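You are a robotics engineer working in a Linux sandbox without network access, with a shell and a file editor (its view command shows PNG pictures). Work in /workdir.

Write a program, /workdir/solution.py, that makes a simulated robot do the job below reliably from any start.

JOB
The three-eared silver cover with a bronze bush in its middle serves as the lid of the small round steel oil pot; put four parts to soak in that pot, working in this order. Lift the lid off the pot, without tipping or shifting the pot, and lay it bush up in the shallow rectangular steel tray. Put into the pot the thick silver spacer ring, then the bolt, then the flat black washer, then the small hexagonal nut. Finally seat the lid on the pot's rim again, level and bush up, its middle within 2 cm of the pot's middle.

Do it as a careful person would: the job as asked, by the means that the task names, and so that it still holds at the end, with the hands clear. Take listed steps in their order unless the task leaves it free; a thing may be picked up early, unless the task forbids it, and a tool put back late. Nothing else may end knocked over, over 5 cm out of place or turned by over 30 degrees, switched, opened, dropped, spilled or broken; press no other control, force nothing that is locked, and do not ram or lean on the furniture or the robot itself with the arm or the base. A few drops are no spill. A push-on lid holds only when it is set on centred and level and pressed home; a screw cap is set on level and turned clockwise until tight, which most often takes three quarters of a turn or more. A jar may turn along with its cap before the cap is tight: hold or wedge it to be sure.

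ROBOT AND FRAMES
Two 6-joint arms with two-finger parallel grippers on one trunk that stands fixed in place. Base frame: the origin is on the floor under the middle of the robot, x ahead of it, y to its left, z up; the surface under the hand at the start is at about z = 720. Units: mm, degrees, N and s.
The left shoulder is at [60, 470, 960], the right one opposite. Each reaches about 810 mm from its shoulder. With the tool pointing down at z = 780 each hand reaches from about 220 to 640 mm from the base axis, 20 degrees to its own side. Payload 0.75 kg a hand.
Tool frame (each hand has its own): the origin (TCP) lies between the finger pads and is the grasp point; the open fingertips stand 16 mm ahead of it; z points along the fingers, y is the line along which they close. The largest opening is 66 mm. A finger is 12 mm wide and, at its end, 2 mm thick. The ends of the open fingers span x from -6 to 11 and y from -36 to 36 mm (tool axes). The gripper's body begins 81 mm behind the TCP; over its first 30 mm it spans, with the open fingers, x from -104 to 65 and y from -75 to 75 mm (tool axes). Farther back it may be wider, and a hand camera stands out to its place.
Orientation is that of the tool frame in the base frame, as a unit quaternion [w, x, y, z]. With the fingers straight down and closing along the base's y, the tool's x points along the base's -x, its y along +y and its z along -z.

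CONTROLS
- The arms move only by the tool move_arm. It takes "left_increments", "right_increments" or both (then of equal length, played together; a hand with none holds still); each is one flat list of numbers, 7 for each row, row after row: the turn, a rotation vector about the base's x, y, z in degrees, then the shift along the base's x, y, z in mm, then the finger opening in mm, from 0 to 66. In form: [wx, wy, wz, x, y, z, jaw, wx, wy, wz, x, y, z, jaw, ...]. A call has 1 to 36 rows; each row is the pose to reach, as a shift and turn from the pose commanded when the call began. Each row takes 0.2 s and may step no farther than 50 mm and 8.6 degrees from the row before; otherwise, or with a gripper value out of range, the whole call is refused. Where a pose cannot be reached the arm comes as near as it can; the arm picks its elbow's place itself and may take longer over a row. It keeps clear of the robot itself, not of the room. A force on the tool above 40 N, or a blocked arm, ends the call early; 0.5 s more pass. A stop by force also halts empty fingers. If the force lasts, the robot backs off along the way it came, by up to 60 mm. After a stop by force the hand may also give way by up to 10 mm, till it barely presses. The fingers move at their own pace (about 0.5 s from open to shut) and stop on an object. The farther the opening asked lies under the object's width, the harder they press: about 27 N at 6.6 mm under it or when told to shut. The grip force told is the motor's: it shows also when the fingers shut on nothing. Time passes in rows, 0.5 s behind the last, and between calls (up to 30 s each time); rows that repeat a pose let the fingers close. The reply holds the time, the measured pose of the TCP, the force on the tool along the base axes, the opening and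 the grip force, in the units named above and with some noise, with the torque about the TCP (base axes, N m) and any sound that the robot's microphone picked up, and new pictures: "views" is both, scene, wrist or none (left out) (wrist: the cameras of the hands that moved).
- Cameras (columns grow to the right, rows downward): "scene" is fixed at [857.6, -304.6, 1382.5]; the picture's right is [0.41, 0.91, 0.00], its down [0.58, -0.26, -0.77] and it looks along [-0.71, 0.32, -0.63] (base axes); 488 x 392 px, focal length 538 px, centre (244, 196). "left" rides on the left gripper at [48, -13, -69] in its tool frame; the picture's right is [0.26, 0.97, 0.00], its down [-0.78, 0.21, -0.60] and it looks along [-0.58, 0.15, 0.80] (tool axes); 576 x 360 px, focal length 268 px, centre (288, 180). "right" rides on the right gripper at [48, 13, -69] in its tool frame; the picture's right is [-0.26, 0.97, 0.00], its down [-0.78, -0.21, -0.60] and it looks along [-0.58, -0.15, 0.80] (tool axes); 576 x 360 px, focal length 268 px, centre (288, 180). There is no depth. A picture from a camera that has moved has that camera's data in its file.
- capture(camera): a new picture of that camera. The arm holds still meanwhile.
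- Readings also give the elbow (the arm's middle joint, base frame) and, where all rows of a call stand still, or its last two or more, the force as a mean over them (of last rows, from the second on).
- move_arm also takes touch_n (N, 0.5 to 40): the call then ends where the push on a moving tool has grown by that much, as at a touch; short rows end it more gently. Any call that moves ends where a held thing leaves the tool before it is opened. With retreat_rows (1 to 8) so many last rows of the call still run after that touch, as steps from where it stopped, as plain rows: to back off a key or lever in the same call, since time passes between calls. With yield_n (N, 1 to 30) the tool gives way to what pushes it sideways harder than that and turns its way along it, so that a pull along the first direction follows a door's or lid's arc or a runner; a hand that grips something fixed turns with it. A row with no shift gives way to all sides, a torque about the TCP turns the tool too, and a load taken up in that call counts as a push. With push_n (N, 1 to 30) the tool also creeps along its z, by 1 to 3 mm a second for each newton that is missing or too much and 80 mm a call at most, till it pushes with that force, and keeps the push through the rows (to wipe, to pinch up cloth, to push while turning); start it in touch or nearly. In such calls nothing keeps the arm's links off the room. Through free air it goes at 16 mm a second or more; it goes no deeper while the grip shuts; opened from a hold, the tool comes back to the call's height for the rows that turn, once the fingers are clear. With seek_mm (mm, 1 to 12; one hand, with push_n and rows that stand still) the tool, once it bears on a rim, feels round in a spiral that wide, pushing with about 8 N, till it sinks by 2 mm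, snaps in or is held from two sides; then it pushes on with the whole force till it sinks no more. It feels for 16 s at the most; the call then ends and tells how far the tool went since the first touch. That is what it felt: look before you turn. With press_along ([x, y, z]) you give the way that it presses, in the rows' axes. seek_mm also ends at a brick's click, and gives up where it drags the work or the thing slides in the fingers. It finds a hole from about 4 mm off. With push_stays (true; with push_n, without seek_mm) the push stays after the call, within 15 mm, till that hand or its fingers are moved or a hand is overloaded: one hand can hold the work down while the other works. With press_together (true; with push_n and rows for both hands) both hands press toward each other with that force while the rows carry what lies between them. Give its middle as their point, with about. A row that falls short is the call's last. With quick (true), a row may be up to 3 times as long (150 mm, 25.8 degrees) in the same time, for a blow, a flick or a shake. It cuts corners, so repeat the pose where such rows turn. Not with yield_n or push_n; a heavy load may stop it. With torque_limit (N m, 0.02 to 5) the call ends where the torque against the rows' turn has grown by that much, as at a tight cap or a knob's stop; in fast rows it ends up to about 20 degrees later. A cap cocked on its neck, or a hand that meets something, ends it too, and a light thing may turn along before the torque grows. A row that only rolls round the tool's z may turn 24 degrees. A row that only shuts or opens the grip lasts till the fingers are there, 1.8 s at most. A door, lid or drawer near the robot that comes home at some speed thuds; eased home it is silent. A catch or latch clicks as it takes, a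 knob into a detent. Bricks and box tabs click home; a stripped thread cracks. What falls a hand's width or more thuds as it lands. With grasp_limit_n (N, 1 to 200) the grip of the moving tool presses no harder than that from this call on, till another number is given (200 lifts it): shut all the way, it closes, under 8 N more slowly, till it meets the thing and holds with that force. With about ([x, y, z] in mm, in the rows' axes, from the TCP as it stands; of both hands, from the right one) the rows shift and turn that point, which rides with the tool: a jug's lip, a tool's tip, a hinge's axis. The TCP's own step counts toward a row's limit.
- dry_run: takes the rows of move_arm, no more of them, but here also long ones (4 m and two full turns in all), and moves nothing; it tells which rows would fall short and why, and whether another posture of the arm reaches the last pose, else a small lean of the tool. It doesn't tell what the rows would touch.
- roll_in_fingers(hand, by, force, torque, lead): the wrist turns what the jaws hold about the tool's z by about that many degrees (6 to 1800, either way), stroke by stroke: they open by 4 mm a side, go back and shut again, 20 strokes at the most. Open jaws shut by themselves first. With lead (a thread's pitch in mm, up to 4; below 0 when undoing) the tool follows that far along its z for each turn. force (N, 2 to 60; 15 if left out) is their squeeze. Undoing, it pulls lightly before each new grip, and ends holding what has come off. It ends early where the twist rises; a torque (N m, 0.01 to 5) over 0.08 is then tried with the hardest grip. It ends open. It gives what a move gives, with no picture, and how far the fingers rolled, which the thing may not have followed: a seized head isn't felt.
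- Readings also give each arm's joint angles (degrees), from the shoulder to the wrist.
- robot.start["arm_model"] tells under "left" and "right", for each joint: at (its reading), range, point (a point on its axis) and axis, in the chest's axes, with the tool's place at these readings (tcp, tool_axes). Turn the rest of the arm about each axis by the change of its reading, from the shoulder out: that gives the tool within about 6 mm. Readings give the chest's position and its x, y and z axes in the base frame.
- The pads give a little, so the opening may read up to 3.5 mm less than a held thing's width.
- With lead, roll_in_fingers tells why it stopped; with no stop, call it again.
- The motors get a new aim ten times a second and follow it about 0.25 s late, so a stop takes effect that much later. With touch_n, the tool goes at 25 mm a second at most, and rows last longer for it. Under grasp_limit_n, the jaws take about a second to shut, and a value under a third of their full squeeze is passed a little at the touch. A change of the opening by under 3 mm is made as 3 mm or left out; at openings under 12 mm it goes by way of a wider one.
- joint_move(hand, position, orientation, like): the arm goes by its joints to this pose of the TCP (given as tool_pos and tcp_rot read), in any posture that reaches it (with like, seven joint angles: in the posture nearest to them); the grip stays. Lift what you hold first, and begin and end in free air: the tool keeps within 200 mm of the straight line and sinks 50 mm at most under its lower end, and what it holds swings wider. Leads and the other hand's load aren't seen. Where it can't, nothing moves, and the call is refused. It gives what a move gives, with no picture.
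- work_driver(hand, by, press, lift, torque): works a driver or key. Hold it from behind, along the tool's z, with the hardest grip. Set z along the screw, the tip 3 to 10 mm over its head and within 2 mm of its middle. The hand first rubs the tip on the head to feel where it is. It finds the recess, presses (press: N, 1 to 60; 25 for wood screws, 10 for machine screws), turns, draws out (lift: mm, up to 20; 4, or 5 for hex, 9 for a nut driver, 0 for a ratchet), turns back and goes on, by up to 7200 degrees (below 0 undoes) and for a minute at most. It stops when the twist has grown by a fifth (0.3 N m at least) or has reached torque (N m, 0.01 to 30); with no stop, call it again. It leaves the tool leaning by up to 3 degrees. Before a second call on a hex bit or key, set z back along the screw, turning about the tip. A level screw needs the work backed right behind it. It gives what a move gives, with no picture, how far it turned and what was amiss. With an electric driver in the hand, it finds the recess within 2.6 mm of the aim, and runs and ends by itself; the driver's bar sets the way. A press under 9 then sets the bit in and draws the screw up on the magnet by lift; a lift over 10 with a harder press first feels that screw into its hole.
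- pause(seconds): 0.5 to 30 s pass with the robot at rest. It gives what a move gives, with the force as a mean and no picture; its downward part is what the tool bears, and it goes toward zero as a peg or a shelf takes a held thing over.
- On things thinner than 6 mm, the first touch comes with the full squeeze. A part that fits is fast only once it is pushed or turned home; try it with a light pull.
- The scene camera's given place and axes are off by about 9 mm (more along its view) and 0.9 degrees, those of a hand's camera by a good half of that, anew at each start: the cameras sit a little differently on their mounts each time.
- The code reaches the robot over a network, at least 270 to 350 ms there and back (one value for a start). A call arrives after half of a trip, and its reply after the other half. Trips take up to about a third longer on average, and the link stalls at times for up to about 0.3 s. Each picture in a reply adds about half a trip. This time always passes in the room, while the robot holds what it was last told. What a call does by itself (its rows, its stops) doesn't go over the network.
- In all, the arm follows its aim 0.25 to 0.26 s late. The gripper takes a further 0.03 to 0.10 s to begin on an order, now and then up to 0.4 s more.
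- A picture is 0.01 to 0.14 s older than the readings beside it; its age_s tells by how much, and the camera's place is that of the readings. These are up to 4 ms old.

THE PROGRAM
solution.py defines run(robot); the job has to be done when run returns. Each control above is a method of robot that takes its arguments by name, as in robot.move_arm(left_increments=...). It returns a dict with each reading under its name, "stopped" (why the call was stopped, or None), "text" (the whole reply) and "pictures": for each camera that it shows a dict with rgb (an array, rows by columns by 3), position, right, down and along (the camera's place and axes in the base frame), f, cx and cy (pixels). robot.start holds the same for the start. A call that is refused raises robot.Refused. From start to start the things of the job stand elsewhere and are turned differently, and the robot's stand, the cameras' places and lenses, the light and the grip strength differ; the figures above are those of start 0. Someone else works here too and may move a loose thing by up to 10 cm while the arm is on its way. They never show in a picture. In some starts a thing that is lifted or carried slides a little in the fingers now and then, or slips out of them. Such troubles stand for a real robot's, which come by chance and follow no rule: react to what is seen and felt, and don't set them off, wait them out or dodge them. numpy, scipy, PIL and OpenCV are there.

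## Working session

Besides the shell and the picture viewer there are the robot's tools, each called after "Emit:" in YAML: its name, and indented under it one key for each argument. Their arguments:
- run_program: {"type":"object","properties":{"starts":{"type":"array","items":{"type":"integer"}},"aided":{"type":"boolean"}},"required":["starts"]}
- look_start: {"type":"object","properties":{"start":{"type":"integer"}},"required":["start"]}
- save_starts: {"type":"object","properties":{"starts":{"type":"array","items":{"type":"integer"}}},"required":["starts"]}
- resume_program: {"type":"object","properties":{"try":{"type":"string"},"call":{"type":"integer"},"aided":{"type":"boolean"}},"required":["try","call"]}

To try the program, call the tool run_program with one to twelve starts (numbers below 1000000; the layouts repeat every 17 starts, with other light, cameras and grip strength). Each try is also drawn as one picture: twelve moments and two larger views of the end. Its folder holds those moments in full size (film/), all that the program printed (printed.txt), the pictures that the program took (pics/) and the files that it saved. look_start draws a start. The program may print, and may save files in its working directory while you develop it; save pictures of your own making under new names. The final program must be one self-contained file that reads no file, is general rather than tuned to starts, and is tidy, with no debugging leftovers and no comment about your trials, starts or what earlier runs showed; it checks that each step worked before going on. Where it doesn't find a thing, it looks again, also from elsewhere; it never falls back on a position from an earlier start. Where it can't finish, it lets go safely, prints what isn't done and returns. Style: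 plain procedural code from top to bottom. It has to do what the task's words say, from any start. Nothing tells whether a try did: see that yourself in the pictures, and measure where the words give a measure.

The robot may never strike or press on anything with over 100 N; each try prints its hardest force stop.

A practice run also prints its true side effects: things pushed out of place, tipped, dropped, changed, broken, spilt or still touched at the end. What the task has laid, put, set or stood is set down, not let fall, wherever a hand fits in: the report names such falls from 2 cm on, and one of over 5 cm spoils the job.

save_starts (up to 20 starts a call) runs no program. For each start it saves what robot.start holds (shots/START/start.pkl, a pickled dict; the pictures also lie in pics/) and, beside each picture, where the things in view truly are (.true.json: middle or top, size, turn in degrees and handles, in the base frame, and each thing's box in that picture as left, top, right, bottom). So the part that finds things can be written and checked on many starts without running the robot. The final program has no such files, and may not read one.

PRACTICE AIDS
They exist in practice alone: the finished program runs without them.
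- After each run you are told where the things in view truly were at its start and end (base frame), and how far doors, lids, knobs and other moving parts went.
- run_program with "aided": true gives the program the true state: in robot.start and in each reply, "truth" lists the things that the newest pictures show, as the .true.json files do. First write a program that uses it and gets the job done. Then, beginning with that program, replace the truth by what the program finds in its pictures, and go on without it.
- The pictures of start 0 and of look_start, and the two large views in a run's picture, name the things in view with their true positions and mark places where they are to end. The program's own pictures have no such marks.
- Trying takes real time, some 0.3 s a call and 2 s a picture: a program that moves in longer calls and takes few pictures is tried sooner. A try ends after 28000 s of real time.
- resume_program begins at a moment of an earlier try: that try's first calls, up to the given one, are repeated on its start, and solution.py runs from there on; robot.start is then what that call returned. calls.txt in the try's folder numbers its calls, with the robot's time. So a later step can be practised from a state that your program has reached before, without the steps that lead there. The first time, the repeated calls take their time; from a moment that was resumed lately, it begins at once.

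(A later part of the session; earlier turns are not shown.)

Emit:
run_program:
  starts: [200,201,202,203,204,205,206,207,208,209,210,216]

```text
start 200: the program ran to its end; ended at 598 s after 265 calls; force stops 0; side effects: none; picture: runs/033_start200/film.png
truly, at the start (base frame, mm): bearing end cover middle [529.0, 34.0, 780.0], turned -135.0 degrees; steel drip tray top [558.0, 227.0, 723.0], turned 56.0 degrees; steel spacer middle [407.0, -95.0, 728.0], turned -144.0 degrees; assembly oil pot middle [529.0, 34.0, 745.0], turned -135.0 degrees; bolt middle [342.0, -153.0, 729.0], turned -102.0 degrees; black steel washer middle [411.0, 15.0, 721.0], turned -48.0 degrees; nut middle [450.0, 129.0, 724.0], turned -81.0 degrees; bronze bush middle [529.0, 34.0, 791.0], slid to 0.0 (shut 0.0, open 11.0); gauge power key middle [423.0, -324.0, 855.0], slid to -0.0 (shut 0.0, open 2.0); gauge lifting lever middle [404.0, -367.0, 858.0], turned to -0.0 degrees (shut 0.0, open 60.0); steel drip tray middle [558.0, 227.0, 732.0], turned 56.0 degrees; gauge plunger middle [431.0, -332.0, 801.0], slid to -0.0 (shut 0.0, open 37.0); black clamp lever middle [643.0, -36.0, 794.0], turned to 0.0 degrees (shut 0.0, open 90.0)
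truly, at the end (base frame, mm): bearing end cover middle [531.0, 31.0, 780.0], turned -135.0 degrees; steel drip tray top [558.0, 227.0, 723.0], turned 56.0 degrees; assembly oil pot middle [529.0, 34.0, 745.0], turned -135.0 degrees; gauge lifting lever middle [404.0, -367.0, 858.0], turned to -0.0 degrees (shut 0.0, open 60.0); gauge power key middle [423.0, -324.0, 855.0], slid to -0.0 (shut 0.0, open 2.0); gauge plunger middle [431.0, -332.0, 801.0], slid to -0.0 (shut 0.0, open 37.0); press ram middle [233.0, -658.0, 926.0], slid to 0.0 (shut 0.0, open 45.0); steel drip tray middle [558.0, 227.0, 732.0], turned 56.0 degrees; bronze bush middle [531.0, 31.0, 791.0], slid to 0.0 (shut 0.0, open 11.0); red degreaser wick tin middle [615.0, -516.0, 744.0], turned -135.0 degrees
truly, parts that move: bronze bush slides from 0 (shut) to 11 (open) mm: 0 at the start, 0 to 0 on the way, 0 at the end; gauge power key slides from 0 (shut) to 2 (open) mm: -0 at the start, -0 to -0 on the way, -0 at the end; gauge lifting lever turns from 0 (shut) to 60 (open) degrees: -0 at the start, -0 to -0 on the way, -0 at the end; gauge plunger slides from 0 (shut) to 37 (open) mm: -0 at the start, -0 to -0 on the way, -0 at the end; black clamp lever turns from 0 (shut) to 90 (open) degrees: 0 at the start, 0 to 0 on the way, 0 at the end; press ram slides from 0 (shut) to 45 (open) mm: 0 at the start, 0 to 0 on the way, 0 at the end; bolts drawer slides from 0 (shut) to 360 (open) mm: 0 at the start, 0 to 0 on the way, 0 at the end; red air valve turns from 0 (shut) to 90 (open) degrees: 90 at the start, 90 to 90 on the way, 90 at the end
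The four parts are in the pot and the lid is back on it.

start 201: the program ran to its end; ended at 558 s after 255 calls; force stops 0; side effects: none; picture: runs/033_start201/film.png
truly, at the start (base frame, mm): bearing end cover middle [450.0, -22.0, 780.0], turned -90.0 degrees; steel drip tray top [383.0, 197.0, 723.0], turned 173.0 degrees; steel spacer middle [436.0, -144.0, 728.0], turned 81.0 degrees; assembly oil pot middle [450.0, -22.0, 745.0], turned -90.0 degrees; bolt middle [393.0, -325.0, 729.0], turned -93.0 degrees; black steel washer middle [302.0, -43.0, 721.0], turned -176.0 degrees; nut middle [254.0, 81.0, 724.0], turned -111.0 degrees; bronze bush middle [450.0, -22.0, 791.0], slid to 0.0 (shut 0.0, open 11.0); black clamp lever middle [580.0, -71.0, 794.0], turned to 0.0 degrees (shut 0.0, open 90.0); steel drip tray middle [383.0, 197.0, 732.0], turned 173.0 degrees; red air valve middle [596.0, 70.0, 794.0], turned to 90.0 degrees (shut 0.0, open 90.0); taper roller bearing middle [560.0, 298.0, 735.0], turned 0.0 degrees; gauge plunger middle [640.0, -430.0, 801.0], slid to -0.0 (shut 0.0, open 37.0); taper roller bearing middle [560.0, 378.0, 735.0], turned -30.0 degrees
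truly, at the end (base frame, mm): bearing end cover middle [453.0, -22.0, 780.0], turned -91.0 degrees; steel drip tray top [383.0, 197.0, 723.0], turned 173.0 degrees; assembly oil pot middle [450.0, -22.0, 745.0], turned -90.0 degrees; bolt middle [450.0, -17.0, 748.0], turned -137.0 degrees; steel drip tray middle [383.0, 197.0, 732.0], turned 173.0 degrees; gauge power key middle [628.0, -430.0, 855.0], slid to -0.0 (shut 0.0, open 2.0); taper roller bearing middle [560.0, 298.0, 735.0], turned 0.0 degrees; gauge lifting lever middle [645.0, -474.0, 858.0], turned to -0.0 degrees (shut 0.0, open 60.0); gauge plunger middle [640.0, -430.0, 801.0], slid to -0.0 (shut 0.0, open 37.0); bronze bush middle [453.0, -22.0, 791.0], slid to 0.0 (shut 0.0, open 11.0); blue parts tray middle [610.0, 418.0, 729.0], turned -90.0 degrees; black clamp lever middle [580.0, -71.0, 794.0], turned to 0.0 degrees (shut 0.0, open 90.0); red air valve middle [596.0, 70.0, 794.0], turned to 90.0 degrees (shut 0.0, open 90.0)
truly, parts that move: bronze bush slides from 0 (shut) to 11 (open) mm: 0 at the start, 0 to 0 on the way, 0 at the end; black clamp lever turns from 0 (shut) to 90 (open) degrees: 0 at the start, 0 to 0 on the way, 0 at the end; red air valve turns from 0 (shut) to 90 (open) degrees: 90 at the start, 90 to 90 on the way, 90 at the end; gauge plunger slides from 0 (shut) to 37 (open) mm: -0 at the start, -0 to -0 on the way, -0 at the end; bolts drawer slides from 0 (shut) to 360 (open) mm: 0 at the start, 0 to 0 on the way, 0 at the end; plugs drawer slides from 0 (shut) to 360 (open) mm: 0 at the start, 0 to 0 on the way, 0 at the end; gauge power key slides from 0 (shut) to 2 (open) mm: -0 at the start, -0 to -0 on the way, -0 at the end; gauge lifting lever turns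 from 0 (shut) to 60 (open) degrees: -0 at the start, -0 to -0 on the way, -0 at the end
The four parts are in the pot and the lid is back on it.

start 202: the program ran to its end; ended at 572 s after 258 calls; force stops 0; side effects: none; picture: runs/033_start202/film.png
truly, at the start (base frame, mm): bearing end cover middle [350.0, 0.0, 780.0], turned -90.0 degrees; steel drip tray top [347.0, 146.0, 723.0], turned 89.0 degrees; steel spacer middle [354.0, -89.0, 728.0], turned 14.0 degrees; assembly oil pot middle [350.0, 0.0, 745.0], turned -90.0 degrees; bolt middle [292.0, -258.0, 729.0], turned -140.0 degrees; black steel washer middle [255.0, -137.0, 721.0], turned 156.0 degrees; nut middle [285.0, -25.0, 724.0], turned 177.0 degrees; gauge power key middle [578.0, -380.0, 855.0], slid to -0.0 (shut 0.0, open 2.0); gauge lifting lever middle [595.0, -424.0, 858.0], turned to -0.0 degrees (shut 0.0, open 60.0); bronze bush middle [350.0, 0.0, 791.0], slid to 0.0 (shut 0.0, open 11.0); gauge plunger middle [590.0, -380.0, 801.0], slid to -0.0 (shut 0.0, open 37.0); steel drip tray middle [347.0, 146.0, 732.0], turned 89.0 degrees; red air valve middle [546.0, 120.0, 794.0], turned to 90.0 degrees (shut 0.0, open 90.0); black clamp lever middle [530.0, -21.0, 794.0], turned to 0.0 degrees (shut 0.0, open 90.0); taper roller bearing middle [460.0, 320.0, 735.0], turned 0.0 degrees; bearing outer ring middle [555.0, 318.0, 732.0], turned -90.0 degrees
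truly, at the end (base frame, mm): bearing end cover middle [350.0, -1.0, 780.0], turned -90.0 degrees; steel drip tray top [347.0, 146.0, 723.0], turned 89.0 degrees; assembly oil pot middle [350.0, 0.0, 745.0], turned -90.0 degrees; gauge power key middle [578.0, -380.0, 855.0], slid to -0.0 (shut 0.0, open 2.0); gauge lifting lever middle [595.0, -424.0, 858.0], turned to -0.0 degrees (shut 0.0, open 60.0); steel drip tray middle [347.0, 146.0, 732.0], turned 89.0 degrees; gauge plunger middle [590.0, -380.0, 801.0], slid to -0.0 (shut 0.0, open 37.0); blue parts tray middle [510.0, 440.0, 729.0], turned -90.0 degrees; red air valve middle [546.0, 120.0, 794.0], turned to 90.0 degrees (shut 0.0, open 90.0); bronze bush middle [350.0, -1.0, 791.0], slid to 0.0 (shut 0.0, open 11.0); black clamp lever middle [530.0, -21.0, 794.0], turned to 0.0 degrees (shut 0.0, open 90.0)
truly, parts that move: gauge power key slides from 0 (shut) to 2 (open) mm: -0 at the start, -0 to -0 on the way, -0 at the end; gauge lifting lever turns from 0 (shut) to 60 (open) degrees: -0 at the start, -0 to -0 on the way, -0 at the end; bronze bush slides from 0 (shut) to 11 (open) mm: 0 at the start, 0 to 0 on the way, 0 at the end; gauge plunger slides from 0 (shut) to 37 (open) mm: -0 at the start, -0 to -0 on the way, -0 at the end; red air valve turns from 0 (shut) to 90 (open) degrees: 90 at the start, 90 to 90 on the way, 90 at the end; black clamp lever turns from 0 (shut) to 90 (open) degrees: 0 at the start, 0 to 0 on the way, 0 at the end; plugs drawer slides from 0 (shut) to 360 (open) mm: 0 at the start, 0 to 0 on the way, 0 at the end; bolts drawer slides from 0 (shut) to 360 (open) mm: 0 at the start, 0 to 0 on the way, 0 at the end
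The four parts are in the pot and the lid is back on it.

start 203: the program ran to its end; ended at 623 s after 285 calls; force stops 0; side effects: none; picture: runs/033_start203/film.png
truly, at the start (base frame, mm): bearing end cover middle [545.0, -21.0, 780.0], turned -135.0 degrees; steel drip tray top [620.0, 227.0, 723.0], turned -119.0 degrees; steel spacer middle [520.0, -113.0, 728.0], turned -149.0 degrees; assembly oil pot middle [545.0, -21.0, 745.0], turned -135.0 degrees; bolt middle [344.0, -211.0, 729.0], turned -67.0 degrees; black steel washer middle [437.0, -44.0, 721.0], turned -119.0 degrees; nut middle [361.0, 66.0, 724.0], turned -87.0 degrees; gauge power key middle [423.0, -395.0, 855.0], slid to -0.0 (shut 0.0, open 2.0); bronze bush middle [545.0, -21.0, 791.0], slid to 0.0 (shut 0.0, open 11.0); gauge lifting lever middle [404.0, -438.0, 858.0], turned to -0.0 degrees (shut 0.0, open 60.0); gauge plunger middle [431.0, -403.0, 801.0], slid to -0.0 (shut 0.0, open 37.0); black clamp lever middle [643.0, -106.0, 794.0], turned to 0.0 degrees (shut 0.0, open 90.0); bolts drawer middle [294.0, -181.0, 597.0], slid to 0.0 (shut 0.0, open 360.0)
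truly, at the end (base frame, mm): bearing end cover middle [552.0, -26.0, 780.0], turned -150.0 degrees; steel drip tray top [620.0, 227.0, 723.0], turned -119.0 degrees; assembly oil pot middle [545.0, -21.0, 745.0], turned -135.0 degrees; nut middle [544.0, -14.0, 750.0], turned -110.0 degrees; gauge power key middle [423.0, -395.0, 855.0], slid to -0.0 (shut 0.0, open 2.0); gauge lifting lever middle [404.0, -438.0, 858.0], turned to -0.0 degrees (shut 0.0, open 60.0); gauge plunger middle [431.0, -403.0, 801.0], slid to -0.0 (shut 0.0, open 37.0); steel drip tray middle [620.0, 227.0, 732.0], turned -119.0 degrees; bronze bush middle [552.0, -26.0, 791.0], slid to 0.0 (shut 0.0, open 11.0); black clamp lever middle [643.0, -106.0, 794.0], turned to 0.0 degrees (shut 0.0, open 90.0)
truly, parts that move: gauge power key slides from 0 (shut) to 2 (open) mm: -0 at the start, -0 to -0 on the way, -0 at the end; bronze bush slides from 0 (shut) to 11 (open) mm: 0 at the start, 0 to 0 on the way, 0 at the end; gauge lifting lever turns from 0 (shut) to 60 (open) degrees: -0 at the start, -0 to -0 on the way, -0 at the end; gauge plunger slides from 0 (shut) to 37 (open) mm: -0 at the start, -0 to -0 on the way, -0 at the end; black clamp lever turns from 0 (shut) to 90 (open) degrees: 0 at the start, 0 to 0 on the way, 0 at the end; bolts drawer slides from 0 (shut) to 360 (open) mm: 0 at the start, 0 to 0 on the way, 0 at the end; red air valve turns from 0 (shut) to 90 (open) degrees: 90 at the start, 90 to 90 on the way, 90 at the end; plugs drawer slides from 0 (shut) to 360 (open) mm: 0 at the start, 0 to 0 on the way, 0 at the end
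The four parts are in the pot and the lid is back on it.

start 204: the program ran to its end; ended at 610 s after 269 calls; force stops 0; side effects: none; picture: runs/033_start204/film.png
truly, at the start (base frame, mm): bearing end cover middle [400.0, -40.0, 780.0], turned -90.0 degrees; steel drip tray top [313.0, 227.0, 723.0], turned 7.0 degrees; steel spacer middle [325.0, -94.0, 728.0], turned 87.0 degrees; assembly oil pot middle [400.0, -40.0, 745.0], turned -90.0 degrees; bolt middle [327.0, -323.0, 729.0], turned -76.0 degrees; black steel washer middle [262.0, -214.0, 721.0], turned 49.0 degrees; nut middle [289.0, 69.0, 724.0], turned -73.0 degrees; bronze bush middle [400.0, -40.0, 791.0], slid to 0.0 (shut 0.0, open 11.0); black clamp lever middle [530.0, 29.0, 794.0], turned to 0.0 degrees (shut 0.0, open 90.0); red air valve middle [546.0, 170.0, 794.0], turned to 90.0 degrees (shut 0.0, open 90.0); steel drip tray middle [313.0, 227.0, 732.0], turned 7.0 degrees; gauge power key middle [578.0, -330.0, 855.0], slid to -0.0 (shut 0.0, open 2.0); gauge lifting lever middle [595.0, -374.0, 858.0], turned to -0.0 degrees (shut 0.0, open 60.0); taper roller bearing middle [510.0, 280.0, 735.0], turned 0.0 degrees; gauge plunger middle [590.0, -330.0, 801.0], slid to -0.0 (shut 0.0, open 37.0); bearing outer ring middle [605.0, 278.0, 732.0], turned -90.0 degrees
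truly, at the end (base frame, mm): bearing end cover middle [398.0, -42.0, 780.0], turned -99.0 degrees; steel drip tray top [313.0, 227.0, 723.0], turned 7.0 degrees; assembly oil pot middle [399.0, -41.0, 745.0], turned -91.0 degrees; bolt middle [405.0, -37.0, 747.0], turned -85.0 degrees; black steel washer middle [398.0, -40.0, 747.0], turned 95.0 degrees; gauge power key middle [578.0, -330.0, 855.0], slid to -0.0 (shut 0.0, open 2.0); steel drip tray middle [313.0, 227.0, 732.0], turned 7.0 degrees; gauge lifting lever middle [595.0, -374.0, 858.0], turned to -0.0 degrees (shut 0.0, open 60.0); gauge plunger middle [590.0, -330.0, 801.0], slid to -0.0 (shut 0.0, open 37.0); taper roller bearing middle [510.0, 280.0, 735.0], turned 0.0 degrees; red air valve middle [546.0, 170.0, 794.0], turned to 90.0 degrees (shut 0.0, open 90.0); bronze bush middle [398.0, -42.0, 791.0], slid to 0.0 (shut 0.0, open 11.0); blue parts tray middle [560.0, 400.0, 729.0], turned -90.0 degrees; black clamp lever middle [530.0, 29.0, 794.0], turned to 0.0 degrees (shut 0.0, open 90.0)
truly, parts that move: bronze bush slides from 0 (shut) to 11 (open) mm: 0 at the start, 0 to 0 on the way, 0 at the end; black clamp lever turns from 0 (shut) to 90 (open) degrees: 0 at the start, 0 to 0 on the way, 0 at the end; red air valve turns from 0 (shut) to 90 (open) degrees: 90 at the start, 90 to 90 on the way, 90 at the end; gauge power key slides from 0 (shut) to 2 (open) mm: -0 at the start, -0 to -0 on the way, -0 at the end; gauge lifting lever turns from 0 (shut) to 60 (open) degrees: -0 at the start, -0 to -0 on the way, -0 at the end; gauge plunger slides from 0 (shut) to 37 (open) mm: -0 at the start, -0 to -0 on the way, -0 at the end; bolts drawer slides from 0 (shut) to 360 (open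) mm: 0 at the start, 0 to 0 on the way, 0 at the end; plugs drawer slides from 0 (shut) to 360 (open) mm: 0 at the start, 0 to 0 on the way, 0 at the end
The four parts are in the pot and the lid is back on it.

start 205: the program ran to its end; ended at 602 s after 275 calls; force stops 0; side effects: none; picture: runs/033_start205/film.png
truly, at the start (base frame, mm): bearing end cover middle [402.0, 0.0, 780.0], turned -90.0 degrees; steel drip tray top [328.0, 231.0, 723.0], turned -79.0 degrees; steel spacer middle [365.0, -167.0, 728.0], turned -29.0 degrees; assembly oil pot middle [402.0, 0.0, 745.0], turned -90.0 degrees; bolt middle [472.0, -226.0, 729.0], turned 64.0 degrees; black steel washer middle [251.0, -107.0, 721.0], turned 11.0 degrees; nut middle [270.0, -3.0, 724.0], turned 90.0 degrees; bronze bush middle [402.0, 0.0, 791.0], slid to 0.0 (shut 0.0, open 11.0); steel drip tray middle [328.0, 231.0, 732.0], turned -79.0 degrees; red air valve middle [596.0, 120.0, 794.0], turned to 90.0 degrees (shut 0.0, open 90.0); black clamp lever middle [580.0, -21.0, 794.0], turned to 0.0 degrees (shut 0.0, open 90.0); gauge power key middle [628.0, -380.0, 855.0], slid to -0.0 (shut 0.0, open 2.0); taper roller bearing middle [512.0, 320.0, 735.0], turned 0.0 degrees; gauge lifting lever middle [645.0, -424.0, 858.0], turned to -0.0 degrees (shut 0.0, open 60.0); gauge plunger middle [640.0, -380.0, 801.0], slid to -0.0 (shut 0.0, open 37.0)
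truly, at the end (base frame, mm): bearing end cover middle [402.0, -1.0, 780.0], turned -90.0 degrees; steel drip tray top [328.0, 231.0, 723.0], turned -79.0 degrees; assembly oil pot middle [402.0, 0.0, 745.0], turned -90.0 degrees; steel drip tray middle [328.0, 231.0, 732.0], turned -79.0 degrees; gauge power key middle [628.0, -380.0, 855.0], slid to -0.0 (shut 0.0, open 2.0); gauge lifting lever middle [645.0, -424.0, 858.0], turned to -0.0 degrees (shut 0.0, open 60.0); gauge plunger middle [640.0, -380.0, 801.0], slid to -0.0 (shut 0.0, open 37.0); red air valve middle [596.0, 120.0, 794.0], turned to 90.0 degrees (shut 0.0, open 90.0); bronze bush middle [402.0, -1.0, 791.0], slid to 0.0 (shut 0.0, open 11.0); black clamp lever middle [580.0, -21.0, 794.0], turned to 0.0 degrees (shut 0.0, open 90.0)
truly, parts that move: bronze bush slides from 0 (shut) to 11 (open) mm: 0 at the start, 0 to 0 on the way, 0 at the end; red air valve turns from 0 (shut) to 90 (open) degrees: 90 at the start, 90 to 90 on the way, 90 at the end; black clamp lever turns from 0 (shut) to 90 (open) degrees: 0 at the start, 0 to 0 on the way, 0 at the end; gauge power key slides from 0 (shut) to 2 (open) mm: -0 at the start, -0 to -0 on the way, -0 at the end; gauge lifting lever turns from 0 (shut) to 60 (open) degrees: -0 at the start, -0 to -0 on the way, -0 at the end; gauge plunger slides from 0 (shut) to 37 (open) mm: -0 at the start, -0 to -0 on the way, -0 at the end; bolts drawer slides from 0 (shut) to 360 (open) mm: 0 at the start, 0 to 0 on the way, 0 at the end; plugs drawer slides from 0 (shut) to 360 (open) mm: 0 at the start, 0 to 0 on the way, 0 at the end
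The four parts are in the pot and the lid is back on it.

start 206: the program ran to its end; ended at 560 s after 259 calls; force stops 0; side effects: none; picture: runs/033_start206/film.png
truly, at the start (base frame, mm): bearing end cover middle [347.0, 0.0, 780.0], turned -90.0 degrees; steel drip tray top [287.0, 180.0, 723.0], turned -90.0 degrees; steel spacer middle [464.0, -62.0, 728.0], turned 50.0 degrees; assembly oil pot middle [347.0, 0.0, 745.0], turned -90.0 degrees; bolt middle [394.0, -272.0, 729.0], turned -15.0 degrees; black steel washer middle [261.0, 1.0, 721.0], turned -18.0 degrees; nut middle [303.0, -68.0, 724.0], turned -39.0 degrees; bronze bush middle [347.0, 0.0, 791.0], slid to 0.0 (shut 0.0, open 11.0); steel drip tray middle [287.0, 180.0, 732.0], turned -90.0 degrees; red air valve middle [546.0, 120.0, 794.0], turned to 90.0 degrees (shut 0.0, open 90.0); black clamp lever middle [530.0, -21.0, 794.0], turned to 0.0 degrees (shut 0.0, open 90.0); taper roller bearing middle [457.0, 320.0, 735.0], turned 0.0 degrees; gauge power key middle [578.0, -380.0, 855.0], slid to -0.0 (shut 0.0, open 2.0); bearing outer ring middle [552.0, 318.0, 732.0], turned -90.0 degrees; taper roller bearing middle [457.0, 400.0, 735.0], turned -30.0 degrees; gauge plunger middle [590.0, -380.0, 801.0], slid to -0.0 (shut 0.0, open 37.0)
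truly, at the end (base frame, mm): bearing end cover middle [349.0, 1.0, 780.0], turned -86.0 degrees; steel drip tray top [287.0, 180.0, 723.0], turned -90.0 degrees; assembly oil pot middle [347.0, -1.0, 745.0], turned -90.0 degrees; gauge power key middle [578.0, -380.0, 855.0], slid to -0.0 (shut 0.0, open 2.0); taper roller bearing middle [457.0, 320.0, 735.0], turned 0.0 degrees; taper roller bearing middle [457.0, 400.0, 735.0], turned -30.0 degrees; steel drip tray middle [287.0, 180.0, 732.0], turned -90.0 degrees; gauge lifting lever middle [595.0, -424.0, 858.0], turned to -0.0 degrees (shut 0.0, open 60.0); taper roller bearing middle [457.0, 480.0, 735.0], turned -60.0 degrees; gauge plunger middle [590.0, -380.0, 801.0], slid to -0.0 (shut 0.0, open 37.0); blue parts tray middle [507.0, 440.0, 729.0], turned -90.0 degrees; bearing outer ring middle [552.0, 318.0, 732.0], turned -90.0 degrees; bearing outer ring middle [552.0, 398.0, 732.0], turned -90.0 degrees; red air valve middle [546.0, 120.0, 794.0], turned to 90.0 degrees (shut 0.0, open 90.0); taper roller bearing middle [457.0, 560.0, 735.0], turned -90.0 degrees; bearing outer ring middle [552.0, 478.0, 732.0], turned -90.0 degrees
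truly, parts that move: bronze bush slides from 0 (shut) to 11 (open) mm: 0 at the start, 0 to 0 on the way, 0 at the end; red air valve turns from 0 (shut) to 90 (open) degrees: 90 at the start, 90 to 90 on the way, 90 at the end; black clamp lever turns from 0 (shut) to 90 (open) degrees: 0 at the start, 0 to 0 on the way, 0 at the end; gauge power key slides from 0 (shut) to 2 (open) mm: -0 at the start, -0 to -0 on the way, -0 at the end; gauge plunger slides from 0 (shut) to 37 (open) mm: -0 at the start, -0 to -0 on the way, -0 at the end; gauge lifting lever turns from 0 (shut) to 60 (open) degrees: -0 at the start, -0 to -0 on the way, -0 at the end; bolts drawer slides from 0 (shut) to 360 (open) mm: 0 at the start, 0 to 0 on the way, 0 at the end
The four parts are in the pot and the lid is back on it.

start 207: the program ran to its end; ended at 594 s after 272 calls; force stops 0; side effects: none; picture: runs/033_start207/film.png
truly, at the start (base frame, mm): bearing end cover middle [400.0, -36.0, 780.0], turned -90.0 degrees; steel drip tray top [318.0, 213.0, 723.0], turned -111.0 degrees; steel spacer middle [402.0, -171.0, 728.0], turned 169.0 degrees; assembly oil pot middle [400.0, -36.0, 745.0], turned -90.0 degrees; bolt middle [398.0, -274.0, 729.0], turned -95.0 degrees; black steel washer middle [322.0, -136.0, 721.0], turned -79.0 degrees; nut middle [282.0, 3.0, 724.0], turned 22.0 degrees; bronze bush middle [400.0, -36.0, 791.0], slid to 0.0 (shut 0.0, open 11.0); red air valve middle [546.0, 120.0, 794.0], turned to 90.0 degrees (shut 0.0, open 90.0); gauge power key middle [578.0, -380.0, 855.0], slid to -0.0 (shut 0.0, open 2.0); steel drip tray middle [318.0, 213.0, 732.0], turned -111.0 degrees; black clamp lever middle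 [530.0, -21.0, 794.0], turned to 0.0 degrees (shut 0.0, open 90.0); gauge lifting lever middle [595.0, -424.0, 858.0], turned to -0.0 degrees (shut 0.0, open 60.0); gauge plunger middle [590.0, -380.0, 801.0], slid to -0.0 (shut 0.0, open 37.0); taper roller bearing middle [510.0, 284.0, 735.0], turned 0.0 degrees; taper roller bearing middle [510.0, 364.0, 735.0], turned -30.0 degrees
truly, at the end (base frame, mm): bearing end cover middle [402.0, -39.0, 780.0], turned -102.0 degrees; steel drip tray top [318.0, 213.0, 723.0], turned -111.0 degrees; assembly oil pot middle [401.0, -37.0, 745.0], turned -91.0 degrees; steel drip tray middle [318.0, 213.0, 732.0], turned -111.0 degrees; gauge power key middle [578.0, -380.0, 855.0], slid to -0.0 (shut 0.0, open 2.0); gauge lifting lever middle [595.0, -424.0, 858.0], turned to -0.0 degrees (shut 0.0, open 60.0); taper roller bearing middle [510.0, 364.0, 735.0], turned -30.0 degrees; taper roller bearing middle [510.0, 284.0, 735.0], turned 0.0 degrees; gauge plunger middle [590.0, -380.0, 801.0], slid to -0.0 (shut 0.0, open 37.0); taper roller bearing middle [510.0, 444.0, 735.0], turned -60.0 degrees; bronze bush middle [402.0, -39.0, 791.0], slid to 0.0 (shut 0.0, open 11.0); red air valve middle [546.0, 120.0, 794.0], turned to 90.0 degrees (shut 0.0, open 90.0); blue parts tray middle [560.0, 404.0, 729.0], turned -90.0 degrees; taper roller bearing middle [510.0, 524.0, 735.0], turned -90.0 degrees; bearing outer ring middle [605.0, 362.0, 732.0], turned -90.0 degrees; bearing outer ring middle [605.0, 282.0, 732.0], turned -90.0 degrees
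truly, parts that move: bronze bush slides from 0 (shut) to 11 (open) mm: 0 at the start, 0 to 0 on the way, 0 at the end; red air valve turns from 0 (shut) to 90 (open) degrees: 90 at the start, 90 to 90 on the way, 90 at the end; gauge power key slides from 0 (shut) to 2 (open) mm: -0 at the start, -0 to -0 on the way, -0 at the end; black clamp lever turns from 0 (shut) to 90 (open) degrees: 0 at the start, 0 to 0 on the way, 0 at the end; gauge lifting lever turns from 0 (shut) to 60 (open) degrees: -0 at the start, -0 to -0 on the way, -0 at the end; gauge plunger slides from 0 (shut) to 37 (open) mm: -0 at the start, -0 to -0 on the way, -0 at the end; plugs drawer slides from 0 (shut) to 360 (open) mm: 0 at the start, 0 to 0 on the way, 0 at the end
The four parts are in the pot and the lid is back on it.

start 208: the program ran to its end; ended at 611 s after 271 calls; force stops 0; side effects: none; picture: runs/033_start208/film.png
truly, at the start (base frame, mm): bearing end cover middle [400.0, -86.0, 780.0], turned -90.0 degrees; steel drip tray top [288.0, 150.0, 723.0], turned -55.0 degrees; steel spacer middle [369.0, -196.0, 728.0], turned 71.0 degrees; assembly oil pot middle [400.0, -86.0, 745.0], turned -90.0 degrees; bolt middle [249.0, -168.0, 729.0], turned -143.0 degrees; black steel washer middle [326.0, -128.0, 721.0], turned 158.0 degrees; nut middle [313.0, -186.0, 724.0], turned -35.0 degrees; bronze bush middle [400.0, -86.0, 791.0], slid to 0.0 (shut 0.0, open 11.0); red air valve middle [546.0, 70.0, 794.0], turned to 90.0 degrees (shut 0.0, open 90.0); black clamp lever middle [530.0, -71.0, 794.0], turned to 0.0 degrees (shut 0.0, open 90.0); steel drip tray middle [288.0, 150.0, 732.0], turned -55.0 degrees; gauge power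 key middle [578.0, -430.0, 855.0], slid to -0.0 (shut 0.0, open 2.0); gauge lifting lever middle [595.0, -474.0, 858.0], turned to -0.0 degrees (shut 0.0, open 60.0); gauge plunger middle [590.0, -430.0, 801.0], slid to -0.0 (shut 0.0, open 37.0); taper roller bearing middle [510.0, 234.0, 735.0], turned 0.0 degrees; taper roller bearing middle [510.0, 314.0, 735.0], turned -30.0 degrees
truly, at the end (base frame, mm): bearing end cover middle [400.0, -88.0, 780.0], turned -84.0 degrees; steel drip tray top [288.0, 150.0, 723.0], turned -55.0 degrees; assembly oil pot middle [400.0, -86.0, 745.0], turned -90.0 degrees; black steel washer middle [404.0, -88.0, 751.0], turned -168.0 degrees; nut middle [404.0, -88.0, 755.0], turned -27.0 degrees; gauge power key middle [578.0, -430.0, 855.0], slid to -0.0 (shut 0.0, open 2.0); bronze bush middle [400.0, -88.0, 791.0], slid to 0.0 (shut 0.0, open 11.0); taper roller bearing middle [510.0, 314.0, 735.0], turned -30.0 degrees; steel drip tray middle [288.0, 150.0, 732.0], turned -55.0 degrees; taper roller bearing middle [510.0, 394.0, 735.0], turned -60.0 degrees; gauge lifting lever middle [595.0, -474.0, 858.0], turned to -0.0 degrees (shut 0.0, open 60.0); taper roller bearing middle [510.0, 234.0, 735.0], turned 0.0 degrees; gauge plunger middle [590.0, -430.0, 801.0], slid to -0.0 (shut 0.0, open 37.0); blue parts tray middle [560.0, 354.0, 729.0], turned -90.0 degrees; black clamp lever middle [530.0, -71.0, 794.0], turned to 0.0 degrees (shut 0.0, open 90.0); bearing outer ring middle [605.0, 312.0, 732.0], turned -90.0 degrees
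truly, parts that move: bronze bush slides from 0 (shut) to 11 (open) mm: 0 at the start, 0 to 0 on the way, 0 at the end; red air valve turns from 0 (shut) to 90 (open) degrees: 90 at the start, 90 to 90 on the way, 90 at the end; black clamp lever turns from 0 (shut) to 90 (open) degrees: 0 at the start, 0 to 0 on the way, 0 at the end; gauge power key slides from 0 (shut) to 2 (open) mm: -0 at the start, -0 to -0 on the way, -0 at the end; gauge lifting lever turns from 0 (shut) to 60 (open) degrees: -0 at the start, -0 to -0 on the way, -0 at the end; gauge plunger slides from 0 (shut) to 37 (open) mm: -0 at the start, -0 to -0 on the way, -0 at the end; plugs drawer slides from 0 (shut) to 360 (open) mm: 0 at the start, 0 to 0 on the way, 0 at the end; bolts drawer slides from 0 (shut) to 360 (open) mm: 0 at the start, 0 to 0 on the way, 0 at the end
The four parts are in the pot and the lid is back on it.

start 209: the program ran to its end; ended at 561 s after 259 calls; force stops 0; side effects: none; picture: runs/033_start209/film.png
truly, at the start (base frame, mm): bearing end cover middle [400.0, -50.0, 780.0], turned -90.0 degrees; steel drip tray top [413.0, 115.0, 723.0], turned 90.0 degrees; steel spacer middle [337.0, -269.0, 728.0], turned -81.0 degrees; assembly oil pot middle [400.0, -50.0, 745.0], turned -90.0 degrees; bolt middle [269.0, -332.0, 729.0], turned 179.0 degrees; black steel washer middle [256.0, -268.0, 721.0], turned -46.0 degrees; nut middle [309.0, -67.0, 724.0], turned -131.0 degrees; bronze bush middle [400.0, -50.0, 791.0], slid to 0.0 (shut 0.0, open 11.0); gauge power key middle [628.0, -430.0, 855.0], slid to -0.0 (shut 0.0, open 2.0); gauge lifting lever middle [645.0, -474.0, 858.0], turned to -0.0 degrees (shut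 0.0, open 60.0); gauge plunger middle [640.0, -430.0, 801.0], slid to -0.0 (shut 0.0, open 37.0); steel drip tray middle [413.0, 115.0, 732.0], turned 90.0 degrees; black clamp lever middle [580.0, -71.0, 794.0], turned to 0.0 degrees (shut 0.0, open 90.0); red air valve middle [596.0, 70.0, 794.0], turned to 90.0 degrees (shut 0.0, open 90.0)
truly, at the end (base frame, mm): bearing end cover middle [403.0, -51.0, 780.0], turned -84.0 degrees; steel drip tray top [413.0, 115.0, 723.0], turned 90.0 degrees; assembly oil pot middle [400.0, -50.0, 745.0], turned -90.0 degrees; bolt middle [402.0, -49.0, 747.0], turned -170.0 degrees; gauge power key middle [628.0, -430.0, 855.0], slid to -0.0 (shut 0.0, open 2.0); bronze bush middle [403.0, -51.0, 791.0], slid to 0.0 (shut 0.0, open 11.0); steel drip tray middle [413.0, 115.0, 732.0], turned 90.0 degrees; gauge lifting lever middle [645.0, -474.0, 858.0], turned to -0.0 degrees (shut 0.0, open 60.0); gauge plunger middle [640.0, -430.0, 801.0], slid to -0.0 (shut 0.0, open 37.0); black clamp lever middle [580.0, -71.0, 794.0], turned to 0.0 degrees (shut 0.0, open 90.0); red air valve middle [596.0, 70.0, 794.0], turned to 90.0 degrees (shut 0.0, open 90.0)
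truly, parts that move: bronze bush slides from 0 (shut) to 11 (open) mm: 0 at the start, 0 to 0 on the way, 0 at the end; gauge power key slides from 0 (shut) to 2 (open) mm: -0 at the start, -0 to -0 on the way, -0 at the end; gauge lifting lever turns from 0 (shut) to 60 (open) degrees: -0 at the start, -0 to -0 on the way, -0 at the end; gauge plunger slides from 0 (shut) to 37 (open) mm: -0 at the start, -0 to -0 on the way, -0 at the end; black clamp lever turns from 0 (shut) to 90 (open) degrees: 0 at the start, 0 to 0 on the way, 0 at the end; red air valve turns from 0 (shut) to 90 (open) degrees: 90 at the start, 90 to 90 on the way, 90 at the end; bolts drawer slides from 0 (shut) to 360 (open) mm: 0 at the start, 0 to 0 on the way, 0 at the end; plugs drawer slides from 0 (shut) to 360 (open) mm: 0 at the start, 0 to 0 on the way, 0 at the end
The four parts are in the pot and the lid is back on it.

start 210: the program ran to its end; ended at 599 s after 260 calls; force stops 0; side effects: none; picture: runs/033_start210/film.png
truly, at the start (base frame, mm): bearing end cover middle [400.0, -25.0, 780.0], turned -90.0 degrees; steel drip tray top [312.0, 297.0, 723.0], turned -155.0 degrees; steel spacer middle [338.0, -146.0, 728.0], turned -140.0 degrees; assembly oil pot middle [400.0, -25.0, 745.0], turned -90.0 degrees; bolt middle [381.0, -338.0, 729.0], turned 72.0 degrees; black steel washer middle [268.0, -85.0, 721.0], turned 139.0 degrees; nut middle [356.0, 40.0, 724.0], turned 79.0 degrees; bronze bush middle [400.0, -25.0, 791.0], slid to 0.0 (shut 0.0, open 11.0); red air valve middle [546.0, 120.0, 794.0], turned to 90.0 degrees (shut 0.0, open 90.0); black clamp lever middle [530.0, -21.0, 794.0], turned to 0.0 degrees (shut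 0.0, open 90.0); steel drip tray middle [312.0, 297.0, 732.0], turned -155.0 degrees; taper roller bearing middle [510.0, 295.0, 735.0], turned 0.0 degrees; gauge power key middle [578.0, -380.0, 855.0], slid to -0.0 (shut 0.0, open 2.0); taper roller bearing middle [510.0, 375.0, 735.0], turned -30.0 degrees; bearing outer ring middle [605.0, 293.0, 732.0], turned -90.0 degrees; gauge lifting lever middle [595.0, -424.0, 858.0], turned to -0.0 degrees (shut 0.0, open 60.0)
truly, at the end (base frame, mm): bearing end cover middle [402.0, -27.0, 780.0], turned -80.0 degrees; steel drip tray top [312.0, 297.0, 723.0], turned -155.0 degrees; assembly oil pot middle [401.0, -26.0, 745.0], turned -90.0 degrees; bolt middle [403.0, -23.0, 747.0], turned 78.0 degrees; steel drip tray middle [312.0, 297.0, 732.0], turned -155.0 degrees; gauge power key middle [578.0, -380.0, 855.0], slid to -0.0 (shut 0.0, open 2.0); gauge lifting lever middle [595.0, -424.0, 858.0], turned to -0.0 degrees (shut 0.0, open 60.0); taper roller bearing middle [510.0, 295.0, 735.0], turned 0.0 degrees; taper roller bearing middle [510.0, 375.0, 735.0], turned -30.0 degrees; gauge plunger middle [590.0, -380.0, 801.0], slid to -0.0 (shut 0.0, open 37.0); red air valve middle [546.0, 120.0, 794.0], turned to 90.0 degrees (shut 0.0, open 90.0); blue parts tray middle [560.0, 415.0, 729.0], turned -90.0 degrees; bronze bush middle [402.0, -27.0, 791.0], slid to 0.0 (shut 0.0, open 11.0); bearing outer ring middle [605.0, 293.0, 732.0], turned -90.0 degrees; black clamp lever middle [530.0, -21.0, 794.0], turned to 0.0 degrees (shut 0.0, open 90.0)
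truly, parts that move: bronze bush slides from 0 (shut) to 11 (open) mm: 0 at the start, 0 to 0 on the way, 0 at the end; red air valve turns from 0 (shut) to 90 (open) degrees: 90 at the start, 90 to 90 on the way, 90 at the end; black clamp lever turns from 0 (shut) to 90 (open) degrees: 0 at the start, 0 to 0 on the way, 0 at the end; gauge power key slides from 0 (shut) to 2 (open) mm: -0 at the start, -0 to -0 on the way, -0 at the end; gauge lifting lever turns from 0 (shut) to 60 (open) degrees: -0 at the start, -0 to -0 on the way, -0 at the end; gauge plunger slides from 0 (shut) to 37 (open) mm: -0 at the start, -0 to -0 on the way, -0 at the end; plugs drawer slides from 0 (shut) to 360 (open) mm: 0 at the start, 0 to 0 on the way, 0 at the end; bolts drawer slides from 0 (shut) to 360 (open) mm: 0 at the start, 0 to 0 on the way, 0 at the end
The four parts are in the pot and the lid is back on it.

start 216: the program ran to its end; ended at 558 s after 258 calls; force stops 0; side effects: none; picture: runs/033_start216/film.png
truly, at the start (base frame, mm): bearing end cover middle [400.0, -50.0, 780.0], turned -90.0 degrees; steel drip tray top [320.0, 248.0, 723.0], turned 173.0 degrees; steel spacer middle [529.0, -179.0, 728.0], turned 160.0 degrees; assembly oil pot middle [400.0, -50.0, 745.0], turned -90.0 degrees; bolt middle [283.0, -133.0, 729.0], turned -47.0 degrees; black steel washer middle [255.0, -244.0, 721.0], turned -3.0 degrees; nut middle [334.0, -131.0, 724.0], turned -124.0 degrees; bronze bush middle [400.0, -50.0, 791.0], slid to 0.0 (shut 0.0, open 11.0); gauge power key middle [628.0, -430.0, 855.0], slid to -0.0 (shut 0.0, open 2.0); gauge lifting lever middle [645.0, -474.0, 858.0], turned to -0.0 degrees (shut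 0.0, open 60.0); gauge plunger middle [640.0, -430.0, 801.0], slid to -0.0 (shut 0.0, open 37.0); steel drip tray middle [320.0, 248.0, 732.0], turned 173.0 degrees; black clamp lever middle [580.0, -71.0, 794.0], turned to 0.0 degrees (shut 0.0, open 90.0); red air valve middle [596.0, 70.0, 794.0], turned to 90.0 degrees (shut 0.0, open 90.0)
truly, at the end (base frame, mm): bearing end cover middle [400.0, -52.0, 780.0], turned -103.0 degrees; steel drip tray top [320.0, 248.0, 723.0], turned 173.0 degrees; assembly oil pot middle [400.0, -50.0, 745.0], turned -90.0 degrees; bolt middle [401.0, -41.0, 747.0], turned 4.0 degrees; steel drip tray middle [320.0, 248.0, 732.0], turned 173.0 degrees; taper roller bearing middle [510.0, 350.0, 735.0], turned -30.0 degrees; taper roller bearing middle [510.0, 270.0, 735.0], turned 0.0 degrees; taper roller bearing middle [510.0, 430.0, 735.0], turned -60.0 degrees; bronze bush middle [400.0, -52.0, 791.0], slid to 0.0 (shut 0.0, open 11.0); gauge power key middle [628.0, -430.0, 855.0], slid to -0.0 (shut 0.0, open 2.0); blue parts tray middle [560.0, 390.0, 729.0], turned -90.0 degrees; taper roller bearing middle [510.0, 510.0, 735.0], turned -90.0 degrees; gauge lifting lever middle [645.0, -474.0, 858.0], turned to -0.0 degrees (shut 0.0, open 60.0); bearing outer ring middle [605.0, 348.0, 732.0], turned -90.0 degrees; gauge plunger middle [640.0, -430.0, 801.0], slid to -0.0 (shut 0.0, open 37.0); bearing outer ring middle [605.0, 268.0, 732.0], turned -90.0 degrees
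truly, parts that move: bronze bush slides from 0 (shut) to 11 (open) mm: 0 at the start, 0 to 0 on the way, 0 at the end; gauge power key slides from 0 (shut) to 2 (open) mm: -0 at the start, -0 to -0 on the way, -0 at the end; gauge lifting lever turns from 0 (shut) to 60 (open) degrees: -0 at the start, -0 to -0 on the way, -0 at the end; gauge plunger slides from 0 (shut) to 37 (open) mm: -0 at the start, -0 to -0 on the way, -0 at the end; black clamp lever turns from 0 (shut) to 90 (open) degrees: 0 at the start, 0 to 0 on the way, 0 at the end; red air valve turns from 0 (shut) to 90 (open) degrees: 90 at the start, 90 to 90 on the way, 90 at the end; bolts drawer slides from 0 (shut) to 360 (open) mm: 0 at the start, 0 to 0 on the way, 0 at the end; plugs drawer slides from 0 (shut) to 360 (open) mm: 0 at the start, 0 to 0 on the way, 0 at the end
The four parts are in the pot and the lid is back on it.
```

```bash
cd /workdir && cmp solution.py good_v5.py && echo same && cat dev/potcheck3.py && ls runs | grep 033
```

```text
same
import glob, json, numpy as np, cv2
from PIL import Image
pots={162:(400,-61),163:(490,50),164:(500,-50),165:(400,-50),166:(529,34),7001:(450,-22),52013:(490,50),300456:(350,0),641207:(402,0),987654:(400,-50)}
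trays={162:(290,119),163:(419,252),164:(397,263),165:(320,248),166:(558,227),7001:(383,197),52013:(419,252),300456:(347,146),641207:(328,231),987654:(413,115)}
def crop(f,p,size,s):
    c=json.load(open(f)); v=np.array(p,float)-c['position']
    u=c['cx']+c['f']*(v@c['right'])/(v@c['along']); w=c['cy']+c['f']*(v@c['down'])/(v@c['along'])
    im=np.array(Image.open(f[:-5]+'.png').convert('RGB'))
    t=cv2.convertScaleAbs(cv2.resize(cv2.getRectSubPix(im,(size,size),(float(u),float(w))),(200,200),interpolation=cv2.INTER_CUBIC),alpha=1.35)
    cv2.putText(t,f'{s} {f.split("/")[-1][:3]}',(3,14),0,0.5,(255,0,0),1); return t
rows=[]
for s,(x,y) in pots.items():
    fs=sorted(f for f in glob.glob(f'runs/027_start{s}/pics/*.json') if 'scene' not in f and 'true' not in f)[22:]
    pos=np.array([json.load(open(f))['position'] for f in fs])
    cnt=[(np.linalg.norm(pos-p,axis=1)<14).sum() for p in pos]
    i0=min([i for i in range(len(fs)) if cnt[i]>=5],key=lambda i:np.hypot(pos[i,0]-x,pos[i,1]-y))
    ids=[i for i in range(len(fs)) if np.linalg.norm(pos[i]-pos[i0])<14]
    keep=[i for k,i in enumerate(ids) if k==0 or i-ids[k-1]>2]
    T=[crop(fs[min(i for i in range(len(fs)) if cnt[i]>=5)-3],(*trays[s],730),300,s)]+[crop(fs[i],(x,y,750),120,s) for i in keep]
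    T+= [np.zeros((200,200,3),np.uint8)]*9
    rows.append(np.hstack(T[:9])); print(s,len(keep),' '.join(f.split('/')[-1][:5].replace('_','') for f in fs) if s in(164,165,166,641207,987654) else '')
Image.fromarray(np.vstack(rows[:5])).save('dev/pot027_0.png');Image.fromarray(np.vstack(rows[5:])).save('dev/pot027_1.png')
033_start200
033_start201
033_start202
033_start203
033_start204
033_start205
033_start206
033_start207
033_start208
033_start209
033_start210
033_start216
```

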